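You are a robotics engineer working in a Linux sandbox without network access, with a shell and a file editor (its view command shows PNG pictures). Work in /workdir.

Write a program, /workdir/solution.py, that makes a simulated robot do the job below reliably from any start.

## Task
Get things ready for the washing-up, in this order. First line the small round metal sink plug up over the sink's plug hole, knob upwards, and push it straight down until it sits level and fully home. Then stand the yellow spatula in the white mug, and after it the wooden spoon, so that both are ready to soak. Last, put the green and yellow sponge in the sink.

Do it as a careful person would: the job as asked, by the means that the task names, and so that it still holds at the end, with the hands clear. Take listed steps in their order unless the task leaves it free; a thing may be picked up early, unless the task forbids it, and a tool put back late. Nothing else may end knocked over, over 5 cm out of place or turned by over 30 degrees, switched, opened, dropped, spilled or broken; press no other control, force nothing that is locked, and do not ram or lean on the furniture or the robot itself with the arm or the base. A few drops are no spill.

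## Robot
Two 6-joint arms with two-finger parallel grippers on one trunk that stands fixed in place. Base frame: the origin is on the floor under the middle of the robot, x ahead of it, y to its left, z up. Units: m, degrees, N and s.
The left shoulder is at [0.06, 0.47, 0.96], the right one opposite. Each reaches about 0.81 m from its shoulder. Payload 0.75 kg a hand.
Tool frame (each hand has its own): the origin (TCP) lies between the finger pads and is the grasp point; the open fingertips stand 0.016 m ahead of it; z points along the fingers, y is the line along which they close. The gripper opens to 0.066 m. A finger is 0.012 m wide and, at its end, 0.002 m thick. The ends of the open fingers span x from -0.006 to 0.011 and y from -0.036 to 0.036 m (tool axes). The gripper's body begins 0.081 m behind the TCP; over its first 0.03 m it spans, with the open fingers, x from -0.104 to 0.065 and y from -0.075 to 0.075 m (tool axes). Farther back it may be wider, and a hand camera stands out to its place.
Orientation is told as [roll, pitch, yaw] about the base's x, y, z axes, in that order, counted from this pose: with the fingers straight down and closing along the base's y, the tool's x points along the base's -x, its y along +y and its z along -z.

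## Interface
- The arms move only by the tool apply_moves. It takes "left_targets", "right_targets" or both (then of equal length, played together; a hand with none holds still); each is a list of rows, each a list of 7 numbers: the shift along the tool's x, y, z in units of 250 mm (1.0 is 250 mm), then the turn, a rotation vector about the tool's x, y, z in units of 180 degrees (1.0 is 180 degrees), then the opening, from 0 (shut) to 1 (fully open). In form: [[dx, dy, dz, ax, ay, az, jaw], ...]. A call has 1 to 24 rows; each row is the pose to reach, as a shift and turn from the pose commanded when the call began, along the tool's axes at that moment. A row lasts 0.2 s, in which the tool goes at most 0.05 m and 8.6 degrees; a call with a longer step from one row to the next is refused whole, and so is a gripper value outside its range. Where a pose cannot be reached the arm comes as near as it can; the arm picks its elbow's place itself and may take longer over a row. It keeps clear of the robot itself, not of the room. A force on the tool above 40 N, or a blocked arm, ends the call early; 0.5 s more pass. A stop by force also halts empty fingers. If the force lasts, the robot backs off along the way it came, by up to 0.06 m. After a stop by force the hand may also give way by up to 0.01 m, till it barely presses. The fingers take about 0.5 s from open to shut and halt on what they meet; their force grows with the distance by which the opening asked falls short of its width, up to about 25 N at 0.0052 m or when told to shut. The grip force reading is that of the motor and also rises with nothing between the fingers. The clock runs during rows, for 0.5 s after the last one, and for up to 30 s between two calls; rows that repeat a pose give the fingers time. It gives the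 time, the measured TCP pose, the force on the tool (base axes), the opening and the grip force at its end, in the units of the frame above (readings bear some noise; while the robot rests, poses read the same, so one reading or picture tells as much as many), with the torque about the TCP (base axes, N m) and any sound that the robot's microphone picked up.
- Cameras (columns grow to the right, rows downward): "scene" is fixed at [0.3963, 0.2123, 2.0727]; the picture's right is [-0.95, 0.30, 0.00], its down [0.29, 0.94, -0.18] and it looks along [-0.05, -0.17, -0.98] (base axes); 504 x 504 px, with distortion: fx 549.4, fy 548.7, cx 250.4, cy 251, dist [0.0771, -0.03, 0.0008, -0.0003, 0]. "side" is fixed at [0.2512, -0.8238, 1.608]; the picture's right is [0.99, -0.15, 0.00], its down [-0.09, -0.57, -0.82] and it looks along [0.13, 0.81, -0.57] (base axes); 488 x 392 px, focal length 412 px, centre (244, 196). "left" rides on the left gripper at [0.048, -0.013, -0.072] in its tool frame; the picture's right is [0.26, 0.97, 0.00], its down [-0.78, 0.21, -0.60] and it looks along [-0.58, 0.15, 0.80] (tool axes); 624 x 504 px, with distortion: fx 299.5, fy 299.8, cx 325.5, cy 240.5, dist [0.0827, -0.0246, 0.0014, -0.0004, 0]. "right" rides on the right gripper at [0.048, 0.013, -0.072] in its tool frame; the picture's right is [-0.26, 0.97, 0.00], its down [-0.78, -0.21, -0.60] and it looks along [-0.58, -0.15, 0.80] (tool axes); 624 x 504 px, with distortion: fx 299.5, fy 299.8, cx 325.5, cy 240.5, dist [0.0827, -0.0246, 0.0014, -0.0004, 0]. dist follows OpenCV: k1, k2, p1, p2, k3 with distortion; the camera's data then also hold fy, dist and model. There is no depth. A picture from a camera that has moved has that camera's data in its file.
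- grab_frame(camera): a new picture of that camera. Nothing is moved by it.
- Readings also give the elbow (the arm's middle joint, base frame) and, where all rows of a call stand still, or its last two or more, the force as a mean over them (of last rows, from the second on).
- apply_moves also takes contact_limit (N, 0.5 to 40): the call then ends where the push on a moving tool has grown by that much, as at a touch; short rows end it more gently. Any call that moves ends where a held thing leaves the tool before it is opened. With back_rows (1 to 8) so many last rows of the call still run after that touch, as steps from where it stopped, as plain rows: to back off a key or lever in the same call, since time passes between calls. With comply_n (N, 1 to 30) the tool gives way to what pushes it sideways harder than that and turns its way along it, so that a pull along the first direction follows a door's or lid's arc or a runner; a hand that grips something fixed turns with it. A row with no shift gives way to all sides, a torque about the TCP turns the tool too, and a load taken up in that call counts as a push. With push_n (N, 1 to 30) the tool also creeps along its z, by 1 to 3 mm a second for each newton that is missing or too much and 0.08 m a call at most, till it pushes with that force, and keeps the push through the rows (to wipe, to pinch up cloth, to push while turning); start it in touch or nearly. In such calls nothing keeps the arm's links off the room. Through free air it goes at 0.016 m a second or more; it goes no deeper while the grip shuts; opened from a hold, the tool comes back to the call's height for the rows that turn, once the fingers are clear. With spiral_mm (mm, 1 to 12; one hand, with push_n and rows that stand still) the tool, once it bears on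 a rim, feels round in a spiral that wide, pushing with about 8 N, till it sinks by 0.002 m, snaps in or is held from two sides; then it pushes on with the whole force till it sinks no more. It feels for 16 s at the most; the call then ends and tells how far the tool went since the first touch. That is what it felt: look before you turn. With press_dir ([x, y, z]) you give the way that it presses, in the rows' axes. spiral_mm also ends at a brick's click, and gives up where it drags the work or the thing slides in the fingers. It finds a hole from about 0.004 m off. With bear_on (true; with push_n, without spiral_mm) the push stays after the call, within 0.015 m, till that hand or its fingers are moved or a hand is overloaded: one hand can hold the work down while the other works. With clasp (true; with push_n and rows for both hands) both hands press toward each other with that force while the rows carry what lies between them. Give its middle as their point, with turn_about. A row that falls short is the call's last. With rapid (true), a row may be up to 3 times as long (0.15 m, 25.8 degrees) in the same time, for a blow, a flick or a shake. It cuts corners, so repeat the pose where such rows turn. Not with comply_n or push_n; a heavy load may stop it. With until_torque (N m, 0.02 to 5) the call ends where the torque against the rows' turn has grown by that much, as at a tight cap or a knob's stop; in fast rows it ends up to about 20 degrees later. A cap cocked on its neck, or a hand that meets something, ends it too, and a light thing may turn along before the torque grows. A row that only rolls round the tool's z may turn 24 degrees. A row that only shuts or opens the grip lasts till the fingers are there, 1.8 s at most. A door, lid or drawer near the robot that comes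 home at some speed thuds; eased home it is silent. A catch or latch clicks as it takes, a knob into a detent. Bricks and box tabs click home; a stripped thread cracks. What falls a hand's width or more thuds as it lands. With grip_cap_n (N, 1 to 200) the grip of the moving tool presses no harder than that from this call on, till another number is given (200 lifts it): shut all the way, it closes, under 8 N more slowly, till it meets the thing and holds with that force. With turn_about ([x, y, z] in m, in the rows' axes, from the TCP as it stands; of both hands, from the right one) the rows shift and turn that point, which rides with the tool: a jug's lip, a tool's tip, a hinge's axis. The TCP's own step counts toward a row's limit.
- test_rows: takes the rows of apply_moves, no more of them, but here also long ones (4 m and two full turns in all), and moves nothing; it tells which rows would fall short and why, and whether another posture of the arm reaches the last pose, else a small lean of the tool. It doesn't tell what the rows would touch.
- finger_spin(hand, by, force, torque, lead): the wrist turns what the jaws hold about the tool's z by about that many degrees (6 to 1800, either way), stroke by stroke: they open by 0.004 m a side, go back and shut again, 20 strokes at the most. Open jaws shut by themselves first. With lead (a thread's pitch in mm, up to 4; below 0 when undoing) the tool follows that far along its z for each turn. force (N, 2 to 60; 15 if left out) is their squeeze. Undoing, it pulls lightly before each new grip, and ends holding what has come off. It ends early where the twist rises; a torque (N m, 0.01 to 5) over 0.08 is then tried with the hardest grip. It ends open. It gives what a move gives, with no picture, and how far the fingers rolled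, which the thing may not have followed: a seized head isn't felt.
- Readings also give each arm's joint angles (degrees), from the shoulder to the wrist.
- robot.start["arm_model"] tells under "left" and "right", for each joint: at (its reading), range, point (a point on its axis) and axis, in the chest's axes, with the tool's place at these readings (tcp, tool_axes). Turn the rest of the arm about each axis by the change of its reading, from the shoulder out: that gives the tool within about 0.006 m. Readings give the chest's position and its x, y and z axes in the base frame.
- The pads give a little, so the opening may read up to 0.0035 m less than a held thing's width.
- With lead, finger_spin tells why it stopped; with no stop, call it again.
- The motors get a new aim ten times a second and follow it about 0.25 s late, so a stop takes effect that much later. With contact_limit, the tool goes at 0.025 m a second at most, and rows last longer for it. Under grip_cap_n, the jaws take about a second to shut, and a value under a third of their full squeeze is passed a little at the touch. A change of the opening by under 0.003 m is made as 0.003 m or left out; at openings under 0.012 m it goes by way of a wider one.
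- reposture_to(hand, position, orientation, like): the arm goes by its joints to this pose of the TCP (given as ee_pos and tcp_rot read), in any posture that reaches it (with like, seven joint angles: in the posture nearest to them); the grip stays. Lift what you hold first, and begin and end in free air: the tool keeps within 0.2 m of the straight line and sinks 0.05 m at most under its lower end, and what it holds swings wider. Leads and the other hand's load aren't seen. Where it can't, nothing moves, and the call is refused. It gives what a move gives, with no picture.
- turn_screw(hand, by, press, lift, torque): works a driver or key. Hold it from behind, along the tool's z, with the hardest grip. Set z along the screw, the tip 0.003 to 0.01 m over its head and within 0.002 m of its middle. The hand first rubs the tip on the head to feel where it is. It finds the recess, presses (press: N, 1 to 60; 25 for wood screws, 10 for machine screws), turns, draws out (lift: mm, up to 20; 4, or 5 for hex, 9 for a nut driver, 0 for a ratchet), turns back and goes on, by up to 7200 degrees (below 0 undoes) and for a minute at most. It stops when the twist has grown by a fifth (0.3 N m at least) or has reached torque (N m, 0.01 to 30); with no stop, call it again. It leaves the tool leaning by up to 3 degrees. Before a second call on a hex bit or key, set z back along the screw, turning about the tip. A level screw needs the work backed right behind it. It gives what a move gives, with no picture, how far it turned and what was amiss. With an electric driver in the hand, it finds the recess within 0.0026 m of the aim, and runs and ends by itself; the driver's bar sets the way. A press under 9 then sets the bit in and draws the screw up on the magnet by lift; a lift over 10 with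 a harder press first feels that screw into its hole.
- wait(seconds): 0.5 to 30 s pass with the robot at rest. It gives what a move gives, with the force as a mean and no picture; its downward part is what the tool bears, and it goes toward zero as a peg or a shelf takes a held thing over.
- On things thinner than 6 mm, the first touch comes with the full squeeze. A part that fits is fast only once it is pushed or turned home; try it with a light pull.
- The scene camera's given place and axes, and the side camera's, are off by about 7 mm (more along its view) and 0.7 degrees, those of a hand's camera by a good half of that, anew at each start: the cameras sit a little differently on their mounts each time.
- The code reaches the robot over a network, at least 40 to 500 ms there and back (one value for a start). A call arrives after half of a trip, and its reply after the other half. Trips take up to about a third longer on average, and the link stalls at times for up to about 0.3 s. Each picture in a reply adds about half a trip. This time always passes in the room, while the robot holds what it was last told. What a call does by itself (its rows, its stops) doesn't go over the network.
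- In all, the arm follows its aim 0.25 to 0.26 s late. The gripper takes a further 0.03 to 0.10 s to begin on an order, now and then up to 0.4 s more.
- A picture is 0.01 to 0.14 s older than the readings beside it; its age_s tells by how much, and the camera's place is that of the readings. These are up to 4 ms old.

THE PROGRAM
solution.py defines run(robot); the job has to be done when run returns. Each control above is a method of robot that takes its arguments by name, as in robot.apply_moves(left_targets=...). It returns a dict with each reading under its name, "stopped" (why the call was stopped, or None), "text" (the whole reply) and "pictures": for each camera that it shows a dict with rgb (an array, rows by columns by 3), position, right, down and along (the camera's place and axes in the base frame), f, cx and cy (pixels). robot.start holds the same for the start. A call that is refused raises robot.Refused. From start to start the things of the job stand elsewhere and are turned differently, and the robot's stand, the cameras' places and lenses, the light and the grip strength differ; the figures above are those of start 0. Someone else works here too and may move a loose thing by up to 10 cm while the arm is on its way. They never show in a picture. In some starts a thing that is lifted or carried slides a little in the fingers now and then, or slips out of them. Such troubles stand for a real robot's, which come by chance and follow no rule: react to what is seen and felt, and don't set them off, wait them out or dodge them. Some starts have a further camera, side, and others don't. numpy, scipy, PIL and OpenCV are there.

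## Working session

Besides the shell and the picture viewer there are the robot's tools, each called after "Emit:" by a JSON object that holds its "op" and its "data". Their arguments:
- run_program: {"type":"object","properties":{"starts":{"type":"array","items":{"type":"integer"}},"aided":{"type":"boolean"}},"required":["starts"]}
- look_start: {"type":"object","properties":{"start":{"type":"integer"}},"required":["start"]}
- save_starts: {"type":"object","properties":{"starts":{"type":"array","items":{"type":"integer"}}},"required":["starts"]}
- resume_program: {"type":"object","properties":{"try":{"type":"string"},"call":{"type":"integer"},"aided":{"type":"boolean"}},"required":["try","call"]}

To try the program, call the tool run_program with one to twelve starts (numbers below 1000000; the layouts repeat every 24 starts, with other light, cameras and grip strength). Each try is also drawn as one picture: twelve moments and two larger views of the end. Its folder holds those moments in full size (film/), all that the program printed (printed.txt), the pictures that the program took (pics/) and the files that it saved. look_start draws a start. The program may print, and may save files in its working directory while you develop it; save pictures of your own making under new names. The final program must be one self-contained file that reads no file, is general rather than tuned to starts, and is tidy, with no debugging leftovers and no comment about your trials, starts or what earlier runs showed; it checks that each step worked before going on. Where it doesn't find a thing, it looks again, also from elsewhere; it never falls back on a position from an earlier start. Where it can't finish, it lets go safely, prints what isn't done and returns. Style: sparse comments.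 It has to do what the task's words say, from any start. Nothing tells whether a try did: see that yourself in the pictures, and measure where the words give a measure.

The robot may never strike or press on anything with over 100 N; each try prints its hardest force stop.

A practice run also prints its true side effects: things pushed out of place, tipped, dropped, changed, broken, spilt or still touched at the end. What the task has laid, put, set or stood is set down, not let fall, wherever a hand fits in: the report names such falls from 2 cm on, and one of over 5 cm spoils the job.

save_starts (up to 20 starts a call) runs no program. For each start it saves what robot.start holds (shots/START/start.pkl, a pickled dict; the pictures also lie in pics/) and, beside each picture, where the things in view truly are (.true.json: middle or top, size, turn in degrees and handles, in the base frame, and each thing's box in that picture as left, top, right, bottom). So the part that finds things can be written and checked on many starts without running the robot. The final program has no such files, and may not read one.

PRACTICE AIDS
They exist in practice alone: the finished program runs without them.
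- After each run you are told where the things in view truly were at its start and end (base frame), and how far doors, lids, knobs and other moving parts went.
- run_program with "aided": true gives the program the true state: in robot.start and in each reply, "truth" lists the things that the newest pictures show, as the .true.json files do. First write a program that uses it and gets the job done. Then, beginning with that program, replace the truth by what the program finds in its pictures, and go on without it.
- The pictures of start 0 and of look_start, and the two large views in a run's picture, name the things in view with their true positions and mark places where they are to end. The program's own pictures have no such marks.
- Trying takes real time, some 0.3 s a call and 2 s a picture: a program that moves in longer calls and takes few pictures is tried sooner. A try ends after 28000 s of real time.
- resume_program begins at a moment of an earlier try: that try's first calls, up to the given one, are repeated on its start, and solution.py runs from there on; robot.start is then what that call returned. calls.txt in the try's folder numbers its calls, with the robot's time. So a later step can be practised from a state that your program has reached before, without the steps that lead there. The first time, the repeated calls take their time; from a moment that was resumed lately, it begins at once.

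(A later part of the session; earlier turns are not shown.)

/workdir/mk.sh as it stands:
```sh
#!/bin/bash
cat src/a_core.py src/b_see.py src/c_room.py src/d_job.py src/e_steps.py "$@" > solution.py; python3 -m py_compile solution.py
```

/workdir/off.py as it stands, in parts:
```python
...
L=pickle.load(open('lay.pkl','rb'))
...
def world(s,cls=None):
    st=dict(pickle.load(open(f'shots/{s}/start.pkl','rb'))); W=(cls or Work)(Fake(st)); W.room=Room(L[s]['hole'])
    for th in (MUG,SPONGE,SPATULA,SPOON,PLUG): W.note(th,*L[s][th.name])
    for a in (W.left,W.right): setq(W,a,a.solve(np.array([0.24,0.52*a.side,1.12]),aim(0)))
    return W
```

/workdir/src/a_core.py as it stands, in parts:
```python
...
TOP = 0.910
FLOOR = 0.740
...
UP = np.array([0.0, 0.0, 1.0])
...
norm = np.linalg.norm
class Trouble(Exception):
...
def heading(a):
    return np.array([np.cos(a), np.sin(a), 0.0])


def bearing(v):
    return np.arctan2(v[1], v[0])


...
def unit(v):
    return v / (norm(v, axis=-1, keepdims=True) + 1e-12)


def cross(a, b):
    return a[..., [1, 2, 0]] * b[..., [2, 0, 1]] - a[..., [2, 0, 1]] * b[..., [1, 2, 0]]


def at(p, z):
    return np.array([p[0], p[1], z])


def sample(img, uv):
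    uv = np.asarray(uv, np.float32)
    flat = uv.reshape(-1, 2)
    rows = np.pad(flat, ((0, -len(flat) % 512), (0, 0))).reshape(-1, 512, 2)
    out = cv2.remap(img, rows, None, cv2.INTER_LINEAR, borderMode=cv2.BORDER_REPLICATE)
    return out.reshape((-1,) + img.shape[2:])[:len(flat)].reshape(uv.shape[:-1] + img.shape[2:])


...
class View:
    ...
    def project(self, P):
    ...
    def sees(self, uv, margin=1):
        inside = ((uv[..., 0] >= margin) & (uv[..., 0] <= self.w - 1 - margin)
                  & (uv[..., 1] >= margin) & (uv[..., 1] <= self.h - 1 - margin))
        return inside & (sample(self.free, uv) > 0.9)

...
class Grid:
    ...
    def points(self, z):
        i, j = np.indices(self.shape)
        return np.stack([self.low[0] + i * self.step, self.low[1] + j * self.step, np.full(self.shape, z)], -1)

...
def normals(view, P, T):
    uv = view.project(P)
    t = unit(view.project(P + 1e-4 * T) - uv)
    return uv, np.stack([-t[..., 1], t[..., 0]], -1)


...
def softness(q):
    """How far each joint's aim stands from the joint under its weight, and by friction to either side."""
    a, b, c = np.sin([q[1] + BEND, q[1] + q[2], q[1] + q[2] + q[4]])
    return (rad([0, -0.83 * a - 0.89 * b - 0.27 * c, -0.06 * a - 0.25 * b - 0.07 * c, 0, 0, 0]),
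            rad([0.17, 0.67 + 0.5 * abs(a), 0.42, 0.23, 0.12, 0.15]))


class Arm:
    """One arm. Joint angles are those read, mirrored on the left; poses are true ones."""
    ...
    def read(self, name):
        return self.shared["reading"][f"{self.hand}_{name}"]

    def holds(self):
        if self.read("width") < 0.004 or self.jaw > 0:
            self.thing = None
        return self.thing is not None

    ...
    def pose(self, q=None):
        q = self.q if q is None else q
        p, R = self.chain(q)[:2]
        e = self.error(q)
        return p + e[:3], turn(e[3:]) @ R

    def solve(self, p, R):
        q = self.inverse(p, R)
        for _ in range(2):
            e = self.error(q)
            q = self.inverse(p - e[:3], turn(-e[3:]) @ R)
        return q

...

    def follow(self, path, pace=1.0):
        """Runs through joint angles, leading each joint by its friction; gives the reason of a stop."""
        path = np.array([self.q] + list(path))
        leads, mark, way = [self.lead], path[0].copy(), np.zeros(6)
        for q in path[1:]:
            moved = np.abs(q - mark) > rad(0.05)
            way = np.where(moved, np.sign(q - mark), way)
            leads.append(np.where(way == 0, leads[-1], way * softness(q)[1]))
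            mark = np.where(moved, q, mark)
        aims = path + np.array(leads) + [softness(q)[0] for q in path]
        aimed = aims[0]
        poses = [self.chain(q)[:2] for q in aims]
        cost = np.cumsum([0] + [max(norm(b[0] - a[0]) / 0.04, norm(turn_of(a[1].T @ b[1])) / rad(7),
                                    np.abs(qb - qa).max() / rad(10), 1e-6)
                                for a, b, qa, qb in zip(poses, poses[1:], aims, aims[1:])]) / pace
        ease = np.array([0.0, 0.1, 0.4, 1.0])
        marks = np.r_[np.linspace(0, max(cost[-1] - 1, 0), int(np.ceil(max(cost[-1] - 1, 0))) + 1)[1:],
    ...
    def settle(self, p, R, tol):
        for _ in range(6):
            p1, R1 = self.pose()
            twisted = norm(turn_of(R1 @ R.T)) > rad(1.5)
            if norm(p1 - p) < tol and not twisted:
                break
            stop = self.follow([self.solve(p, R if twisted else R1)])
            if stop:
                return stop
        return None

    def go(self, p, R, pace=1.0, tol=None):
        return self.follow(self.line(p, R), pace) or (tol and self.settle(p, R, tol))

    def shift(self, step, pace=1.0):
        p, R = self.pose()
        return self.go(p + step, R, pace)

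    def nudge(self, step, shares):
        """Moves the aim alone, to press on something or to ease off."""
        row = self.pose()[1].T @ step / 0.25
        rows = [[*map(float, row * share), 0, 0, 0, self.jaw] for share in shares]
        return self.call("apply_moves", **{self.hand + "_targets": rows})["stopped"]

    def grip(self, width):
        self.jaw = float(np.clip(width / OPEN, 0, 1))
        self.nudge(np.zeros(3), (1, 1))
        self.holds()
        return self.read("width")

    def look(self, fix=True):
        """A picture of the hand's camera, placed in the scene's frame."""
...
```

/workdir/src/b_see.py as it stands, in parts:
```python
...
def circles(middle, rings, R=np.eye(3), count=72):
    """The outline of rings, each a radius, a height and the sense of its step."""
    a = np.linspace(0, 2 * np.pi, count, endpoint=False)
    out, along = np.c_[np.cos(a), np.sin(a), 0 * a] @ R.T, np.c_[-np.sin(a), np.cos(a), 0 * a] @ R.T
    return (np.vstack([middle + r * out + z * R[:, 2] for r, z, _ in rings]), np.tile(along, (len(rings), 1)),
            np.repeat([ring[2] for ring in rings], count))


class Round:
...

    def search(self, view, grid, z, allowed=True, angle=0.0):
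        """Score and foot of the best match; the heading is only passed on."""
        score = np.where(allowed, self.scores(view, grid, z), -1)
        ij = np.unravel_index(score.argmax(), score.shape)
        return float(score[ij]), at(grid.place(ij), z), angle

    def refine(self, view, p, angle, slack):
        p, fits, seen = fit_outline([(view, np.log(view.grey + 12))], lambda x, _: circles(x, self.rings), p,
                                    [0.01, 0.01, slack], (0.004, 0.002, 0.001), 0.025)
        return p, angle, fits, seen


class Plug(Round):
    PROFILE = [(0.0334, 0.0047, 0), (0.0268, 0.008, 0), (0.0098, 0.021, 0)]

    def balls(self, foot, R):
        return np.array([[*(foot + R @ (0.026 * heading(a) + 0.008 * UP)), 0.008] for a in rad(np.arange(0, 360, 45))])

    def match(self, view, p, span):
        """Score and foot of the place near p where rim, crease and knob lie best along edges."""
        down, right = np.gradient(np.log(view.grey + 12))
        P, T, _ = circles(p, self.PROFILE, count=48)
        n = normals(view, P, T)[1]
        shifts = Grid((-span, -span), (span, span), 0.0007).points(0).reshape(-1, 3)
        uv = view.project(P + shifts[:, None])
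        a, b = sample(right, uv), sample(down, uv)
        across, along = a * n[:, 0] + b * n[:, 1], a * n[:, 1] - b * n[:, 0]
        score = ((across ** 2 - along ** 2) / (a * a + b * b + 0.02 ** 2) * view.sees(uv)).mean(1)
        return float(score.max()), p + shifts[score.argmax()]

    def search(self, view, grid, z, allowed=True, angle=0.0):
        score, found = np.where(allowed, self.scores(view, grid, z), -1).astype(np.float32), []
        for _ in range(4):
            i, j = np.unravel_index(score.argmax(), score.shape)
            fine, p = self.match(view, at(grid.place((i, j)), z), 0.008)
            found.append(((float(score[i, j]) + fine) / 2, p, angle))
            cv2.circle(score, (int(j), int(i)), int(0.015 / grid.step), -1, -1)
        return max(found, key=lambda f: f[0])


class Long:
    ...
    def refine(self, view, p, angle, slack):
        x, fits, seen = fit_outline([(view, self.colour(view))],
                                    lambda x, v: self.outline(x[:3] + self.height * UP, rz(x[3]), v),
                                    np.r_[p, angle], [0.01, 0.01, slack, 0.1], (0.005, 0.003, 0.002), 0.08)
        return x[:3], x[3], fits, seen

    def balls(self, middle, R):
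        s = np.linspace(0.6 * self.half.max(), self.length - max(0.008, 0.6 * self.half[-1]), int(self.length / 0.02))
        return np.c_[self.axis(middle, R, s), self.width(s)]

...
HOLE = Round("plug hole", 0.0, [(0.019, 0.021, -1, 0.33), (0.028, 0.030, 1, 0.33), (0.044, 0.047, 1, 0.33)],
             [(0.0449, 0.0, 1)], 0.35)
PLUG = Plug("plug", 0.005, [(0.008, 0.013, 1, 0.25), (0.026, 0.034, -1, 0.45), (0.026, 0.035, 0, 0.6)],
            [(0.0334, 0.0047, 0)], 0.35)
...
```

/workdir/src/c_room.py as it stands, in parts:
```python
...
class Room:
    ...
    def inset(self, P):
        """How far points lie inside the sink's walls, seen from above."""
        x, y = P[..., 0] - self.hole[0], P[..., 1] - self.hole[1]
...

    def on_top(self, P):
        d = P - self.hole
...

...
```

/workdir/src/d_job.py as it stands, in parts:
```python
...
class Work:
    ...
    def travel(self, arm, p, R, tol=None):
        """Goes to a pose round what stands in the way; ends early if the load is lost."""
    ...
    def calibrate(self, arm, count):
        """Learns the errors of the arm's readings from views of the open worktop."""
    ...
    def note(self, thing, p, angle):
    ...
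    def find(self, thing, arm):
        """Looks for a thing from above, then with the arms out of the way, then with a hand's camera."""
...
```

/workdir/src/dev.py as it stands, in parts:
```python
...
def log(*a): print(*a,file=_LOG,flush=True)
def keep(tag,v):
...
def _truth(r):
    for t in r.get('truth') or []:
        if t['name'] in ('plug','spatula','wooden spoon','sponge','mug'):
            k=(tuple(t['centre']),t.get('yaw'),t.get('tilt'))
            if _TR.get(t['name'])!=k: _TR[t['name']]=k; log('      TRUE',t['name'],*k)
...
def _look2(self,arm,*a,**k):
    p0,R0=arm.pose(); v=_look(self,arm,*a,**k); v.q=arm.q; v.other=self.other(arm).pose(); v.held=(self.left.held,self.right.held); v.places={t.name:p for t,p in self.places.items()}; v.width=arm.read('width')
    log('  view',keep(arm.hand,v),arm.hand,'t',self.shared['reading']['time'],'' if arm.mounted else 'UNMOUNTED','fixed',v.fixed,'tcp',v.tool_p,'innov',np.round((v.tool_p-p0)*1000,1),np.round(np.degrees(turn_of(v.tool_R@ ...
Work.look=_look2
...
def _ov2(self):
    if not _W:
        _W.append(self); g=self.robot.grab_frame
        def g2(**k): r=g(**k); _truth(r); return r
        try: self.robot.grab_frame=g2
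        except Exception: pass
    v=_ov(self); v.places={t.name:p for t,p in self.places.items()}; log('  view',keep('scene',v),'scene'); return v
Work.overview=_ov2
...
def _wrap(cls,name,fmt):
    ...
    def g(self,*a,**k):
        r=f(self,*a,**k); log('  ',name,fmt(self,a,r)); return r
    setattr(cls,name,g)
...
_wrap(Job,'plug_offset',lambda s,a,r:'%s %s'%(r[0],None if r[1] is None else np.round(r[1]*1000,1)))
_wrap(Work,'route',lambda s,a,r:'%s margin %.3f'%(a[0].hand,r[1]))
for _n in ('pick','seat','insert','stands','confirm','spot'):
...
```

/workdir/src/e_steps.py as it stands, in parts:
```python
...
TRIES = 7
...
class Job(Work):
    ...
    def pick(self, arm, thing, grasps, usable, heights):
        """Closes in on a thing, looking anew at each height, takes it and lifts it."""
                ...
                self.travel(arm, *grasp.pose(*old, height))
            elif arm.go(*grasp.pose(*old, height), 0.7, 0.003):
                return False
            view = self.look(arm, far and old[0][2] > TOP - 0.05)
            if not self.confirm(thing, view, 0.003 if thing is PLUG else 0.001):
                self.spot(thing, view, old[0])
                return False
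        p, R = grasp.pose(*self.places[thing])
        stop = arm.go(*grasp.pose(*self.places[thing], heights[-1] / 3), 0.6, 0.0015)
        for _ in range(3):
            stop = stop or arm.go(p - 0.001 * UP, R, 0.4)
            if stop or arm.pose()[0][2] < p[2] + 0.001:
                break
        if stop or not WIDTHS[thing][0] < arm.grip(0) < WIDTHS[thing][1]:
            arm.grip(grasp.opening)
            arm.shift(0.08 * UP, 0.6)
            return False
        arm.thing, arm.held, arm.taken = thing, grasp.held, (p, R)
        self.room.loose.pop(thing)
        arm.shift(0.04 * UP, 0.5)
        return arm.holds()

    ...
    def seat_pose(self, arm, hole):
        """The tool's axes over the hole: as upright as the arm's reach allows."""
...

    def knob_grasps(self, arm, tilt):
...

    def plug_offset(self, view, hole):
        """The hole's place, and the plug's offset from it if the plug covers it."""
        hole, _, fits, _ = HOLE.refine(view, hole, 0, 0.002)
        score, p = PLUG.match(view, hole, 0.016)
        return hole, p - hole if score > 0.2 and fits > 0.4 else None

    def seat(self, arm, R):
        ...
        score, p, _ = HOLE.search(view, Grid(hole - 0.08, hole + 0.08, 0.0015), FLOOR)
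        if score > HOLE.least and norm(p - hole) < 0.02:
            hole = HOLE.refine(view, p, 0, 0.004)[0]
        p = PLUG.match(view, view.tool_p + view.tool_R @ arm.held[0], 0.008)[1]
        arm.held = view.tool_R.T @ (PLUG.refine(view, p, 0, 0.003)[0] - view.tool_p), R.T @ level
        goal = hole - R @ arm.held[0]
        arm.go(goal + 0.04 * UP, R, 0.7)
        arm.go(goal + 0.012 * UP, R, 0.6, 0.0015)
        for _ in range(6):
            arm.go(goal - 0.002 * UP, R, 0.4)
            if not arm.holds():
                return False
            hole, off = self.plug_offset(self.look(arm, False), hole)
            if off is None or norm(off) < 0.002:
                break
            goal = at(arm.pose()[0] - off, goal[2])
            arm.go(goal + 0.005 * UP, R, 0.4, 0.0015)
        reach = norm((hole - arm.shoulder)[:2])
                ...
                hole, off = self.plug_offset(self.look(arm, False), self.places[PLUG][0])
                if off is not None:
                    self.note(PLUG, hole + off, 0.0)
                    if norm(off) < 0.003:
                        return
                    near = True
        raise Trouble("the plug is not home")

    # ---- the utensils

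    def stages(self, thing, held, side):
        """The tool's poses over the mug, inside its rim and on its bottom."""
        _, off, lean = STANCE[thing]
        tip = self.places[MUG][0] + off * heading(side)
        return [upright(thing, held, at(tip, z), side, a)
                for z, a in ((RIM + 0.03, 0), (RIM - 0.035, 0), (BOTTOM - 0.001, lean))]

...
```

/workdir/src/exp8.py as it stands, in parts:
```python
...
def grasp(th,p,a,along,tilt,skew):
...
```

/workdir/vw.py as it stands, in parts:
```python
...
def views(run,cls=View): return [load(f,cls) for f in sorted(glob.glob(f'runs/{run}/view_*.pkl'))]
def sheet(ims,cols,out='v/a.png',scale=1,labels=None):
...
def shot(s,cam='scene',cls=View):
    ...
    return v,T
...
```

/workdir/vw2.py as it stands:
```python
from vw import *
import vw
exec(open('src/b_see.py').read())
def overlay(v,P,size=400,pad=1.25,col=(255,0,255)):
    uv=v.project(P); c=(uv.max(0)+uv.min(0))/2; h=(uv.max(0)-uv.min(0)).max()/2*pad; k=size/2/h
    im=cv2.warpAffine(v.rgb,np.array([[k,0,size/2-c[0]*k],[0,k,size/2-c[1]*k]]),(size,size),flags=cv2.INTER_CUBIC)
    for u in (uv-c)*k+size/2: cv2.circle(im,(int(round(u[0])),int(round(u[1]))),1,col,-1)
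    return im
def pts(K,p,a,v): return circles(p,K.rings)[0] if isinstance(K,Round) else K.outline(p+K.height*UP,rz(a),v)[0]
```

```bash
cd /workdir && cat > w2.py <<'E'
from vw2 import *
def terms(view,p,span,step=0.001):
    down,right=np.gradient(np.log(view.grey+12))
    shifts=Grid((-span,-span),(span,span),step).points(0); sh=shifts.shape[:2]; shifts=shifts.reshape(-1,3)
    out=[]
    knob=view.project(p+0.021*UP); kr=0.0098*view.K[0,0]/norm(p+0.021*UP-view.p)
    for ring in Plug.PROFILE+[(0.022,0.009,0),(0.018,0.0098,0),(0.014,0.0105,0),(0.030,0.0064,0),(0.005,0.026,0)]:
        P,T,_=circles(p,[ring],count=48); uv0,n=normals(view,P,T)
        vis=(norm(uv0-knob,axis=1)>1.25*kr)|(ring[1]>0.02)
        uv=view.project(P[vis]+shifts[:,None]); n=n[vis]
        a,b=sample(right,uv),sample(down,uv); s=view.sees(uv)
        across,along=a*n[:,0]+b*n[:,1],a*n[:,1]-b*n[:,0]; g=a*a+b*b
        out.append([(((across**2-along**2)/(g+0.02**2)*s).sum(1)/np.maximum(s.sum(1),24)).reshape(sh),((g/(g+0.04**2)*s).sum(1)/np.maximum(s.sum(1),12)).reshape(sh)])
    return np.array(out),shifts
if __name__=='__main__':
    A=views('011_start2'); B=views('006_start0'); h=np.array([0.6141,-0.2100,0.741]); h2=np.array([0.6325,-0.2310,0.7395])
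    S=[(A[11],h,(9,8)),(A[12],h,(12,19)),(A[13],h,(18,20)),(A[14],h,(13,27)),(A[16],h,(16,42)),(A[17],h,(16,42)),(B[16],h2,(1,1)),(B[19],h2,(6,2)),(B[20],h2,None),(B[21],h2,None)]
    ims=[]
    for v,hh,t in S:
        T,sh=terms(v,hh,0.05)
        sc=(1.3*T[0,0]+0.7*T[1,0]+T[2,0])/3-0.5*T[3:6,1].mean(0)+0.15*T[7,1]
        old=T[:3,0].mean(0)
        k=sc.argmax(); i,j=np.unravel_index(k,sc.shape); m=sc.copy().astype(np.float32); cv2.circle(m,(int(j),int(i)),6,-1,-1)
        print(t,'best',np.round(sh[k,:2]*1000),'%.2f second %.2f'%(sc.max(),m.max()),np.round(sh[m.argmax(),:2]*1000),'edges',T[:3,0,i,j].round(2),'rough',T[3:,1,i,j].round(2),'| old',np.round(sh[old.argmax(),:2]*1000),'%.2f'%old.max())
        ims.append(overlay(v,circles(hh+sh[k],Plug.PROFILE,count=24)[0],200,1.4))
    sheet(ims,5)
E
python3 w2.py
```

```text
(9, 8) best [9. 8.] 0.41 second 0.34 [-3.  4.] edges [0.71 0.29 0.25] rough [0.23 0.26 0.29 0.21 0.56] | old [9. 8.] 0.42
(12, 19) best [12. 18.] 0.38 second 0.26 [-6. -2.] edges [0.6  0.34 0.29] rough [0.2  0.29 0.3  0.23 0.5 ] | old [13. 18.] 0.41
(18, 20) best [19. 19.] 0.29 second 0.24 [-1. -3.] edges [0.43 0.3  0.24] rough [0.26 0.26 0.31 0.22 0.6 ] | old [-1. -3.] 0.39
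(13, 27) best [14. 26.] 0.32 second 0.24 [ 9. 30.] edges [0.33 0.38 0.47] rough [0.26 0.34 0.33 0.21 0.59] | old [14. 26.] 0.39
(16, 42) best [17. 42.] 0.37 second 0.26 [-14.   6.] edges [0.51 0.34 0.35] rough [0.22 0.25 0.4  0.28 0.64] | old [17. 42.] 0.40
(16, 42) best [18. 41.] 0.40 second 0.27 [12. 40.] edges [0.32 0.21 0.68] rough [0.23 0.16 0.3  0.32 0.69] | old [18. 41.] 0.40
(1, 1) best [ 0. -2.] 0.40 second 0.35 [-13.  -3.] edges [0.68 0.3  0.25] rough [0.22 0.21 0.32 0.26 0.54] | old [ 0. -1.] 0.45
(6, 2) best [4. 1.] 0.49 second 0.37 [-3. -3.] edges [0.62 0.12 0.53] rough [0.14 0.09 0.17 0.36 0.52] | old [4. 1.] 0.43
None best [2. 0.] 0.51 second 0.41 [-6.  0.] edges [0.64 0.52 0.34] rough [0.15 0.13 0.23 0.2  0.55] | old [2. 0.] 0.50
None best [3. 0.] 0.59 second 0.41 [-6.  0.] edges [0.82 0.61 0.31] rough [0.1  0.14 0.26 0.26 0.48] | old [3. 0.] 0.58
```

View /workdir/v/a.png

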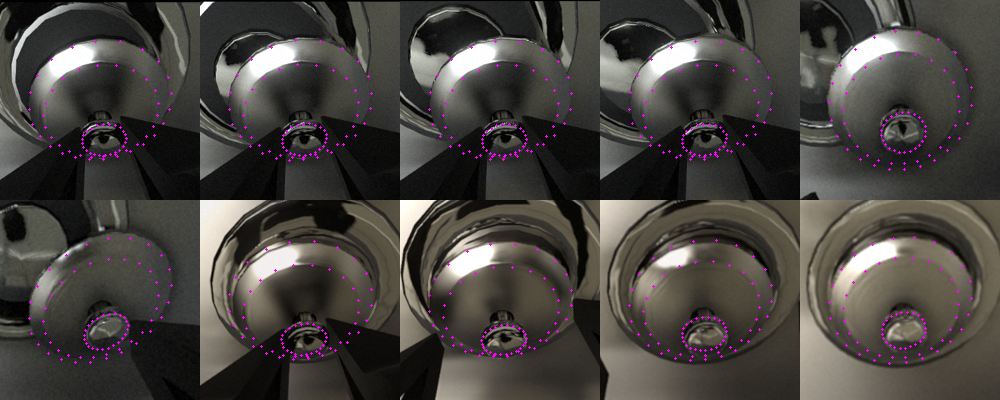

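```bash
cd /workdir && python3 - <<'E'
import re
s=open('src/a_core.py').read()
s=s.replace('''    def follow(self, path, pace=1.0):''','''    def follow(self, path, pace=1.0, share=1.0):''')
s=s.replace('''            leads.append(np.where(way == 0, leads[-1], way * softness(q)[1]))
''','''            stick = softness(q)[1]
            leads.append(np.where(way == 0, leads[-1], way * np.clip(way * self.lead, share * stick, stick)))
''')
open('src/a_core.py','w').write(s)
E
cat > src/exp10.py <<'E'
def run(robot):
    sh={'reading':robot.start}
    R=Arm.__new__(Arm); R.robot,R.hand,R.shared=robot,'right',sh
    R.side=-1;R.sign=np.ones(6);R.shoulder=np.array([0.06,-0.47,0.96]);R.lead=np.zeros(6);R.jaw=0.0;R.fixes=[];R.thing=None
    p0,R0=R.pose(); rng=np.random.default_rng(0)
    for name,c in (('far',p0),('mid',p0+[-0.12,-0.03,0.03])):
      R.go(c+0.02*UP,R0); R.go(c,R0)
      for share in (1.0,0.6,0.2):
        E=[]
        for k in range(10):
            p=c+rng.uniform(-0.005,0.005,3); e=[]
            for i in range(4):
                R.follow([R.solve(p,R0 if i==0 else R.pose()[1])],1.0,share); e.append(R.pose()[0]-p)
            E.append(e)
        E=np.array(E)*1000; print(name,share,'rms xy',np.sqrt((E[...,:2]**2).sum(2).mean(0)).round(1),'z',np.sqrt((E[...,2]**2).mean(0)).round(1),'best',np.median(norm(E,axis=2).min(1)).round(1))
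E
./mk.sh src/dev.py src/exp10.py
```

```text
(no output)
```

Emit:
{"op": "resume_program", "data": {"try": "011_start2", "call": 34}}

```text
start 2: the program ran to its end; ended at 360 s after 244 calls; force stops 0; side effects: run sink drain1 plug is still touched; picture: runs/013_start2/film.png
truly, at the start (base frame, m): plug middle [0.323, -0.105, 0.923], turned 161.0 degrees; kitchen sink plug hole top [0.623, -0.211, 0.74], turned -90.0 degrees; spatula middle [0.418, 0.352, 0.913], turned -173.0 degrees; mug middle [0.496, 0.236, 0.957], turned -102.0 degrees; wooden spoon middle [0.33, 0.15, 0.918], turned -90.0 degrees; sponge middle [0.324, -0.269, 0.926]; sink bowl inside top [0.593, -0.211, 0.74], turned -90.0 degrees; kettle switch middle [0.573, 0.212, 0.948], turned to 0.0 degrees (shut 0.0, open 14.0); kettle lid middle [0.671, 0.264, 1.125], turned to -0.0 degrees (shut 0.0, open 82.0)
truly, at the end (base frame, m): plug middle [0.505, -0.237, 0.827], turned 132.0 degrees; kitchen sink plug hole top [0.623, -0.211, 0.74], turned -90.0 degrees; spatula middle [0.418, 0.352, 0.913], turned -173.0 degrees; mug middle [0.496, 0.236, 0.957], turned -102.0 degrees; wooden spoon middle [0.33, 0.15, 0.918], turned -90.0 degrees; sponge middle [0.324, -0.269, 0.926]; sink bowl inside top [0.593, -0.211, 0.74], turned -90.0 degrees; tap lever middle [0.828, -0.27, 0.982], turned to 0.0 degrees (shut 0.0, open 40.0); tap spout middle [0.75, -0.211, 1.182], turned to 0.0 degrees (shut 0.0, open 60.0); kitchen unit sink cupboard door middle [0.327, -0.21, 0.443], turned to 0.0 degrees (shut 0.0, open 94.0); top kitchen unit drawer middle [0.528, 0.207, 0.79], slid to 0.0 (shut 0.0, open 0.475)
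truly, parts that move: kettle switch turns from 0 (shut) to 14 (open) degrees: 0 at the start, 0 to 0 on the way, 0 at the end; kettle lid turns from 0 (shut) to 82 (open) degrees: -0 at the start, -0 to -0 on the way, -0 at the end; tap lever turns from 0 (shut) to 40 (open) degrees: 0 at the start, 0 to 0 on the way, 0 at the end; tap spout turns from 0 (shut) to 60 (open) degrees: 0 at the start, 0 to 0 on the way, 0 at the end; top kitchen unit drawer slides from 0 (shut) to 475 (open) mm: 0 at the start, 0 to 0 on the way, 0 at the end; kitchen unit sink cupboard door turns from 0 (shut) to 94 (open) degrees: 0 at the start, 0 to 0 on the way, 0 at the end
far 1.0 rms xy [1.6 1.7 1.3 1.5] z [2.3 3.3 1.8 2.7] best 1.2
far 0.6 rms xy [1.6 1.3 1.  1.2] z [5.6 2.2 1.6 2.5] best 0.9
far 0.2 rms xy [1.7 1.5 1.1 1.1] z [6.5 2.3 2.6 2.2] best 0.8
mid 1.0 rms xy [1.2 1.  1.2 1.3] z [2.2 0.8 1.2 1.6] best 1.0
mid 0.6 rms xy [1.5 0.7 0.9 1.1] z [3.7 0.7 1.  1.6] best 0.6
mid 0.2 rms xy [1.4 1.  1.2 1.1] z [2.9 2.  1.3 1. ] best 0.7
```

```bash
cd /workdir && python3 - <<'E'
s=open('src/a_core.py').read()
s=s.replace('''        for _ in range(6):
            p1, R1 = self.pose()''','''        for _ in range(5):
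            p1, R1 = self.pose()''')
s=s.replace('''            stop = self.follow([self.solve(p, R if twisted else R1)])''','''            stop = self.follow([self.solve(p, R if twisted else R1)], share=0.6)''')
s=s.replace('''    def shift(self, step, pace=1.0):
        p, R = self.pose()
        return self.go(p + step, R, pace)
''','''    def shift(self, step, pace=1.0, tol=None):
        p, R = self.pose()
        return self.go(p + step, R, pace, tol)

    def lower(self, p, R, beyond):
        """Comes down to a pose, or onto what lies in the way just above it."""
        for _ in range(3):
            stop = self.go(p - beyond * UP, R, 0.4)
            if stop or self.pose()[0][2] < p[2] + 0.001:
                break
        return stop
''')
open('src/a_core.py','w').write(s)

s=open('src/b_see.py').read()
a=s.index('    PROFILE = ['); b=s.index('    def balls(self, foot, R)')
s=s[:a]+'''    # Rings: radius, height, and the weights of an edge along the ring and of roughness on it.
    PROFILE = [(0.0334, 0.0047, 0.43, 0), (0.0268, 0.008, 0.23, 0), (0.022, 0.009, 0, -0.17),
               (0.018, 0.0098, 0, -0.17), (0.014, 0.0105, 0, -0.17), (0.0098, 0.021, 0.33, 0), (0.005, 0.026, 0, 0.15)]

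'''+s[b:]
a=s.index('    def match(self, view, p, span)'); b=s.index('    def search(self, view, grid, z, allowed=True, angle=0.0):\n        score, found')
s=s[:a]+'''    def match(self, view, p, span):
        """Score and foot of the best place near p: edges on rim, crease and knob, and a smooth dome."""
        down, right = np.gradient(np.log(view.grey + 12))
        step = 0.0007 if span < 0.02 else 0.0012
        shifts = Grid((-span, -span), (span, span), step).points(0).reshape(-1, 3)
        knob, score = p + 0.021 * UP, 0
        for radius, z, edge, rough in self.PROFILE:
            P, T, _ = circles(p, [(radius, z, 0)], count=48)
            clear = (z > 0.02) | (norm(cross(P - knob, unit(knob - view.p)), axis=1) > 0.0125)
            n = normals(view, P[clear], T[clear])[1]
            uv = view.project(P[clear] + shifts[:, None])
            a, b, seen = sample(right, uv), sample(down, uv), view.sees(uv)
            across, along, power = a * n[:, 0] + b * n[:, 1], a * n[:, 1] - b * n[:, 0], a * a + b * b
            value = edge * (across ** 2 - along ** 2) / (power + 0.02 ** 2) + rough * power / (power + 0.04 ** 2)
            score += (value * seen).sum(1) / np.maximum(seen.sum(1), 24 if edge else 12)
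        return float(score.max()), p + shifts[score.argmax()]

'''+s[b:]
open('src/b_see.py','w').write(s)

s=open('src/e_steps.py').read()
s=s.replace('''        stop = arm.go(*grasp.pose(*self.places[thing], heights[-1] / 3), 0.6, 0.0015)
        for _ in range(3):
            stop = stop or arm.go(p - 0.001 * UP, R, 0.4)
            if stop or arm.pose()[0][2] < p[2] + 0.001:
                break
''','''        stop = arm.go(*grasp.pose(*self.places[thing], heights[-1] / 3), 0.6, 0.002) or arm.lower(p, R, 0.001)
''')
a=s.index('    def plug_offset('); b=s.index('    # ---- the utensils')
s=s[:a]+'''    def plug_offset(self, view, hole, near, span):
        """The hole's place by its flange, and the plug's offset from it if the plug is seen."""
        fine, _, fits, _ = HOLE.refine(view, hole, 0, 0.002)
        if fits > 0.4:
            hole = fine
        score, p = PLUG.match(view, at(near, hole[2]), span)
        return hole, p - hole if score > 0.2 else None

    def seat(self, arm, R):
        hole, level = self.room.hole, R @ arm.held[1]
        back = -heading(bearing(hole - arm.shoulder))
        aside = 0.05 * UP + 0.085 * R[:, 1] + 0.03 * back
        self.travel(arm, hole - R @ arm.held[0] + aside, R, 0.005)
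        if not arm.holds():
            return False
        view = self.look(arm, False)
        score, p, _ = HOLE.search(view, Grid(hole - 0.08, hole + 0.08, 0.0015), FLOOR)
        if score > HOLE.least and norm(p - hole) < 0.02:
            hole = HOLE.refine(view, p, 0, 0.004)[0]
        p = PLUG.match(view, view.tool_p + view.tool_R @ arm.held[0], 0.008)[1]
        arm.held = view.tool_R.T @ (PLUG.refine(view, p, 0, 0.003)[0] - view.tool_p), R.T @ level
        goal = hole - R @ arm.held[0]
        arm.go(goal + 0.035 * UP, R, 0.7)
        for count in range(5):
            if count:
                arm.go(goal + 0.009 * UP, R, 0.4, 0.005)
            arm.lower(goal, R, 0.002)
            if not arm.holds():
                return False
            view = self.look(arm, False)
            hole, off = self.plug_offset(view, hole, view.tool_p + view.tool_R @ arm.held[0], 0.007)
            if off is None or norm(off) < 0.002:
                break
            goal = at(view.tool_p - off, goal[2])
        reach = norm((hole - arm.shoulder)[:2])
        push = 0.08 * reach ** 2 * unit(0.25 * back - UP)
        if not arm.nudge(push, (0.1, 0.25, 0.4, 0.55, 0.7, 0.85, 1, 1, 1, 1, 1)):
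            arm.nudge(-push - 0.015 * reach * unit(push), (0.15, 0.4, 0.65, 0.85, 1))
        arm.lead = np.zeros(6)
        arm.grip(0.056)
        self.note(PLUG, hole, 0.0)
        arm.shift(-0.07 * R[:, 2], 0.6)
        return True

    def plug(self):
        arm = self.right
        self.calibrate(arm, 4)
        R, tilt = self.seat_pose(arm, self.room.hole)
        near = False
        for _ in range(TRIES):
            if not near:
                self.find(PLUG, arm)
            heights = (0.06,) if near else (0.14, 0.06)
            near = False
            if self.pick(arm, PLUG, self.knob_grasps(arm, tilt), bool, heights) and self.seat(arm, R):
                hole = self.places[PLUG][0]
                hole, off = self.plug_offset(self.look(arm, False), hole, hole, 0.05)
                if off is not None:
                    self.note(PLUG, hole + off, 0.0)
                    if norm(off) < 0.004:
                        return
                    near = True
        raise Trouble("the plug is not home")

'''+s[b:]
open('src/e_steps.py','w').write(s)

s=open('src/dev.py').read()
s=s.replace("v.width=arm.read('width')\n","v.width=arm.read('width'); v.truth=dict(_TR)\n")
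s=s.replace("log('  view',keep('scene',v),'scene')","v.truth=dict(_TR); log('  view',keep('scene',v),'scene')")
s=s.replace("if t['name'] in ('plug',","if t['name'] in ('kitchen sink plug hole','plug',").replace("k=(tuple(t['centre']),","k=(tuple(t.get('centre',t.get('top'))),")
s=s.replace("_wrap(Work,'route'","_wrap(Plug,'match',lambda s,a,r:'%.2f %s span %s'%(r[0],r[1],a[2]) if a[2]!=0.008 else '')\n_wrap(Work,'route'")
s=s.replace("r=f(self,*a,**k); log('  ',name,fmt(self,a,r)); return r","r=f(self,*a,**k); t=fmt(self,a,r)\n        if t: log('  ',name,t)\n        return r")
open('src/dev.py','w').write(s)
E
cat > w3.py <<'E'
from off import *
from vw import shot,pos
for s in range(24):
    W=world(s); v,T=shot(s,cls=View); hole=W.room.hole
    span=0.07; grid=Grid(hole+[-0.36-span,-0.55,0],hole+[0.25,0.62+span,0],0.002); P=grid.points(0); ok=W.room.on_top(P)&(norm(P-at(L[s]['mug'][0],0),axis=-1)>0.06)
    sc,p,_=PLUG.search(v,grid,TOP,ok); f=PLUG.match(v,p,0.002)[0]
    s2,p2,_=PLUG.search(v,grid,TOP,ok&(norm(P-at(L[s]['plug'][0],0),axis=-1)>0.04)); s3=PLUG.search(v,grid,FLOOR,(W.room.inset(P)>0.01)&(norm(P-at(hole,0),axis=-1)>0.015))[0]
    print(s,'%.2f (fine %.2f) err %.0f | other %.2f sink %.2f'%(sc,f,1000*norm((p-L[s]['plug'][0])[:2]),s2,s3),end='\n' if s%2 else '      ')
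E
python3 w3.py; ./mk.sh src/dev.py
```

```text
0 0.68 (fine 0.83) err 23 | other 0.28 sink 0.28      1 0.72 (fine 0.69) err 12 | other 0.30 sink 0.34
2 0.30 (fine 0.23) err 3 | other 0.25 sink 0.34      3 0.64 (fine 0.52) err 2 | other 0.29 sink 0.23
4 0.42 (fine 0.40) err 10 | other 0.29 sink 0.35      5 0.50 (fine 0.44) err 9 | other 0.27 sink 0.29
6 0.81 (fine 0.78) err 5 | other 0.26 sink 0.32      7 0.53 (fine 0.49) err 7 | other 0.32 sink 0.28
8 0.68 (fine 0.79) err 12 | other 0.25 sink 0.26      9 0.55 (fine 0.45) err 25 | other 0.26 sink 0.40
10 0.76 (fine 0.90) err 25 | other 0.29 sink 0.33      11 0.63 (fine 0.53) err 7 | other 0.37 sink 0.25
12 0.75 (fine 0.75) err 1 | other 0.30 sink 0.34      13 0.70 (fine 0.75) err 12 | other 0.37 sink 0.38
14 0.64 (fine 0.63) err 20 | other 0.18 sink 0.33      15 0.67 (fine 0.62) err 8 | other 0.25 sink 0.26
16 0.68 (fine 0.81) err 18 | other 0.29 sink 0.36      17 0.78 (fine 0.77) err 22 | other 0.27 sink 0.23
18 0.58 (fine 0.52) err 2 | other 0.25 sink 0.24      19 0.79 (fine 0.83) err 9 | other 0.29 sink 0.31
20 0.64 (fine 0.78) err 11 | other 0.29 sink 0.28      21 0.64 (fine 0.57) err 7 | other 0.30 sink 0.36
22 0.63 (fine 0.61) err 15 | other 0.29 sink 0.26      23 0.70 (fine 0.64) err 23 | other 0.27 sink 0.34
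```

Emit:
{"op": "run_program", "data": {"starts": [2], "aided": true}}

```text
start 2: the program ran to its end; ended at 392 s after 255 calls; force stops 4, the hardest at 40 N; side effects: none; picture: runs/014_start2/film.png
truly, at the start (base frame, m): plug middle [0.323, -0.105, 0.923], turned 161.0 degrees; kitchen sink plug hole top [0.623, -0.211, 0.74], turned -90.0 degrees; spatula middle [0.418, 0.352, 0.913], turned -173.0 degrees; mug middle [0.496, 0.236, 0.957], turned -102.0 degrees; wooden spoon middle [0.33, 0.15, 0.918], turned -90.0 degrees; sponge middle [0.324, -0.269, 0.926]; sink bowl inside top [0.593, -0.211, 0.74], turned -90.0 degrees; kettle switch middle [0.573, 0.212, 0.948], turned to 0.0 degrees (shut 0.0, open 14.0); kettle lid middle [0.671, 0.264, 1.125], turned to -0.0 degrees (shut 0.0, open 82.0)
truly, at the end (base frame, m): plug middle [0.621, -0.213, 0.753], turned 132.0 degrees; kitchen sink plug hole top [0.623, -0.211, 0.74], turned -90.0 degrees; spatula middle [0.534, 0.251, 1.011], turned -6.0 degrees; mug middle [0.496, 0.236, 0.957], turned -102.0 degrees; wooden spoon middle [0.458, 0.253, 1.064], turned -1.0 degrees; sponge middle [0.529, -0.151, 0.773]; sink bowl inside top [0.593, -0.211, 0.74], turned -90.0 degrees; milk pan middle [0.414, -0.832, 1.007], turned 160.0 degrees
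truly, parts that move: kettle switch turns from 0 (shut) to 14 (open) degrees: 0 at the start, 0 to 0 on the way, 0 at the end; kettle lid turns from 0 (shut) to 82 (open) degrees: -0 at the start, -0 to -0 on the way, -0 at the end; top kitchen unit drawer slides from 0 (shut) to 475 (open) mm: 0 at the start, 0 to 0 on the way, 0 at the end; tap spout turns from 0 (shut) to 60 (open) degrees: 0 at the start, 0 to 0 on the way, 0 at the end; tap lever turns from 0 (shut) to 40 (open) degrees: 0 at the start, 0 to 0 on the way, 0 at the end; second kitchen unit drawer slides from 0 (shut) to 475 (open) mm: 0 at the start, 0 to 0 on the way, 0 at the end; kitchen unit sink cupboard door turns from 0 (shut) to 94 (open) degrees: 0 at the start, 0 to 0 on the way, 0 at the end; wall cupboard light button slides from 0 (shut) to 2 (open) mm: -0 at the start, -0 to -0 on the way, -0 at the end
Stopped: the sponge is not to be seen
Not done: sponge in the sink
```

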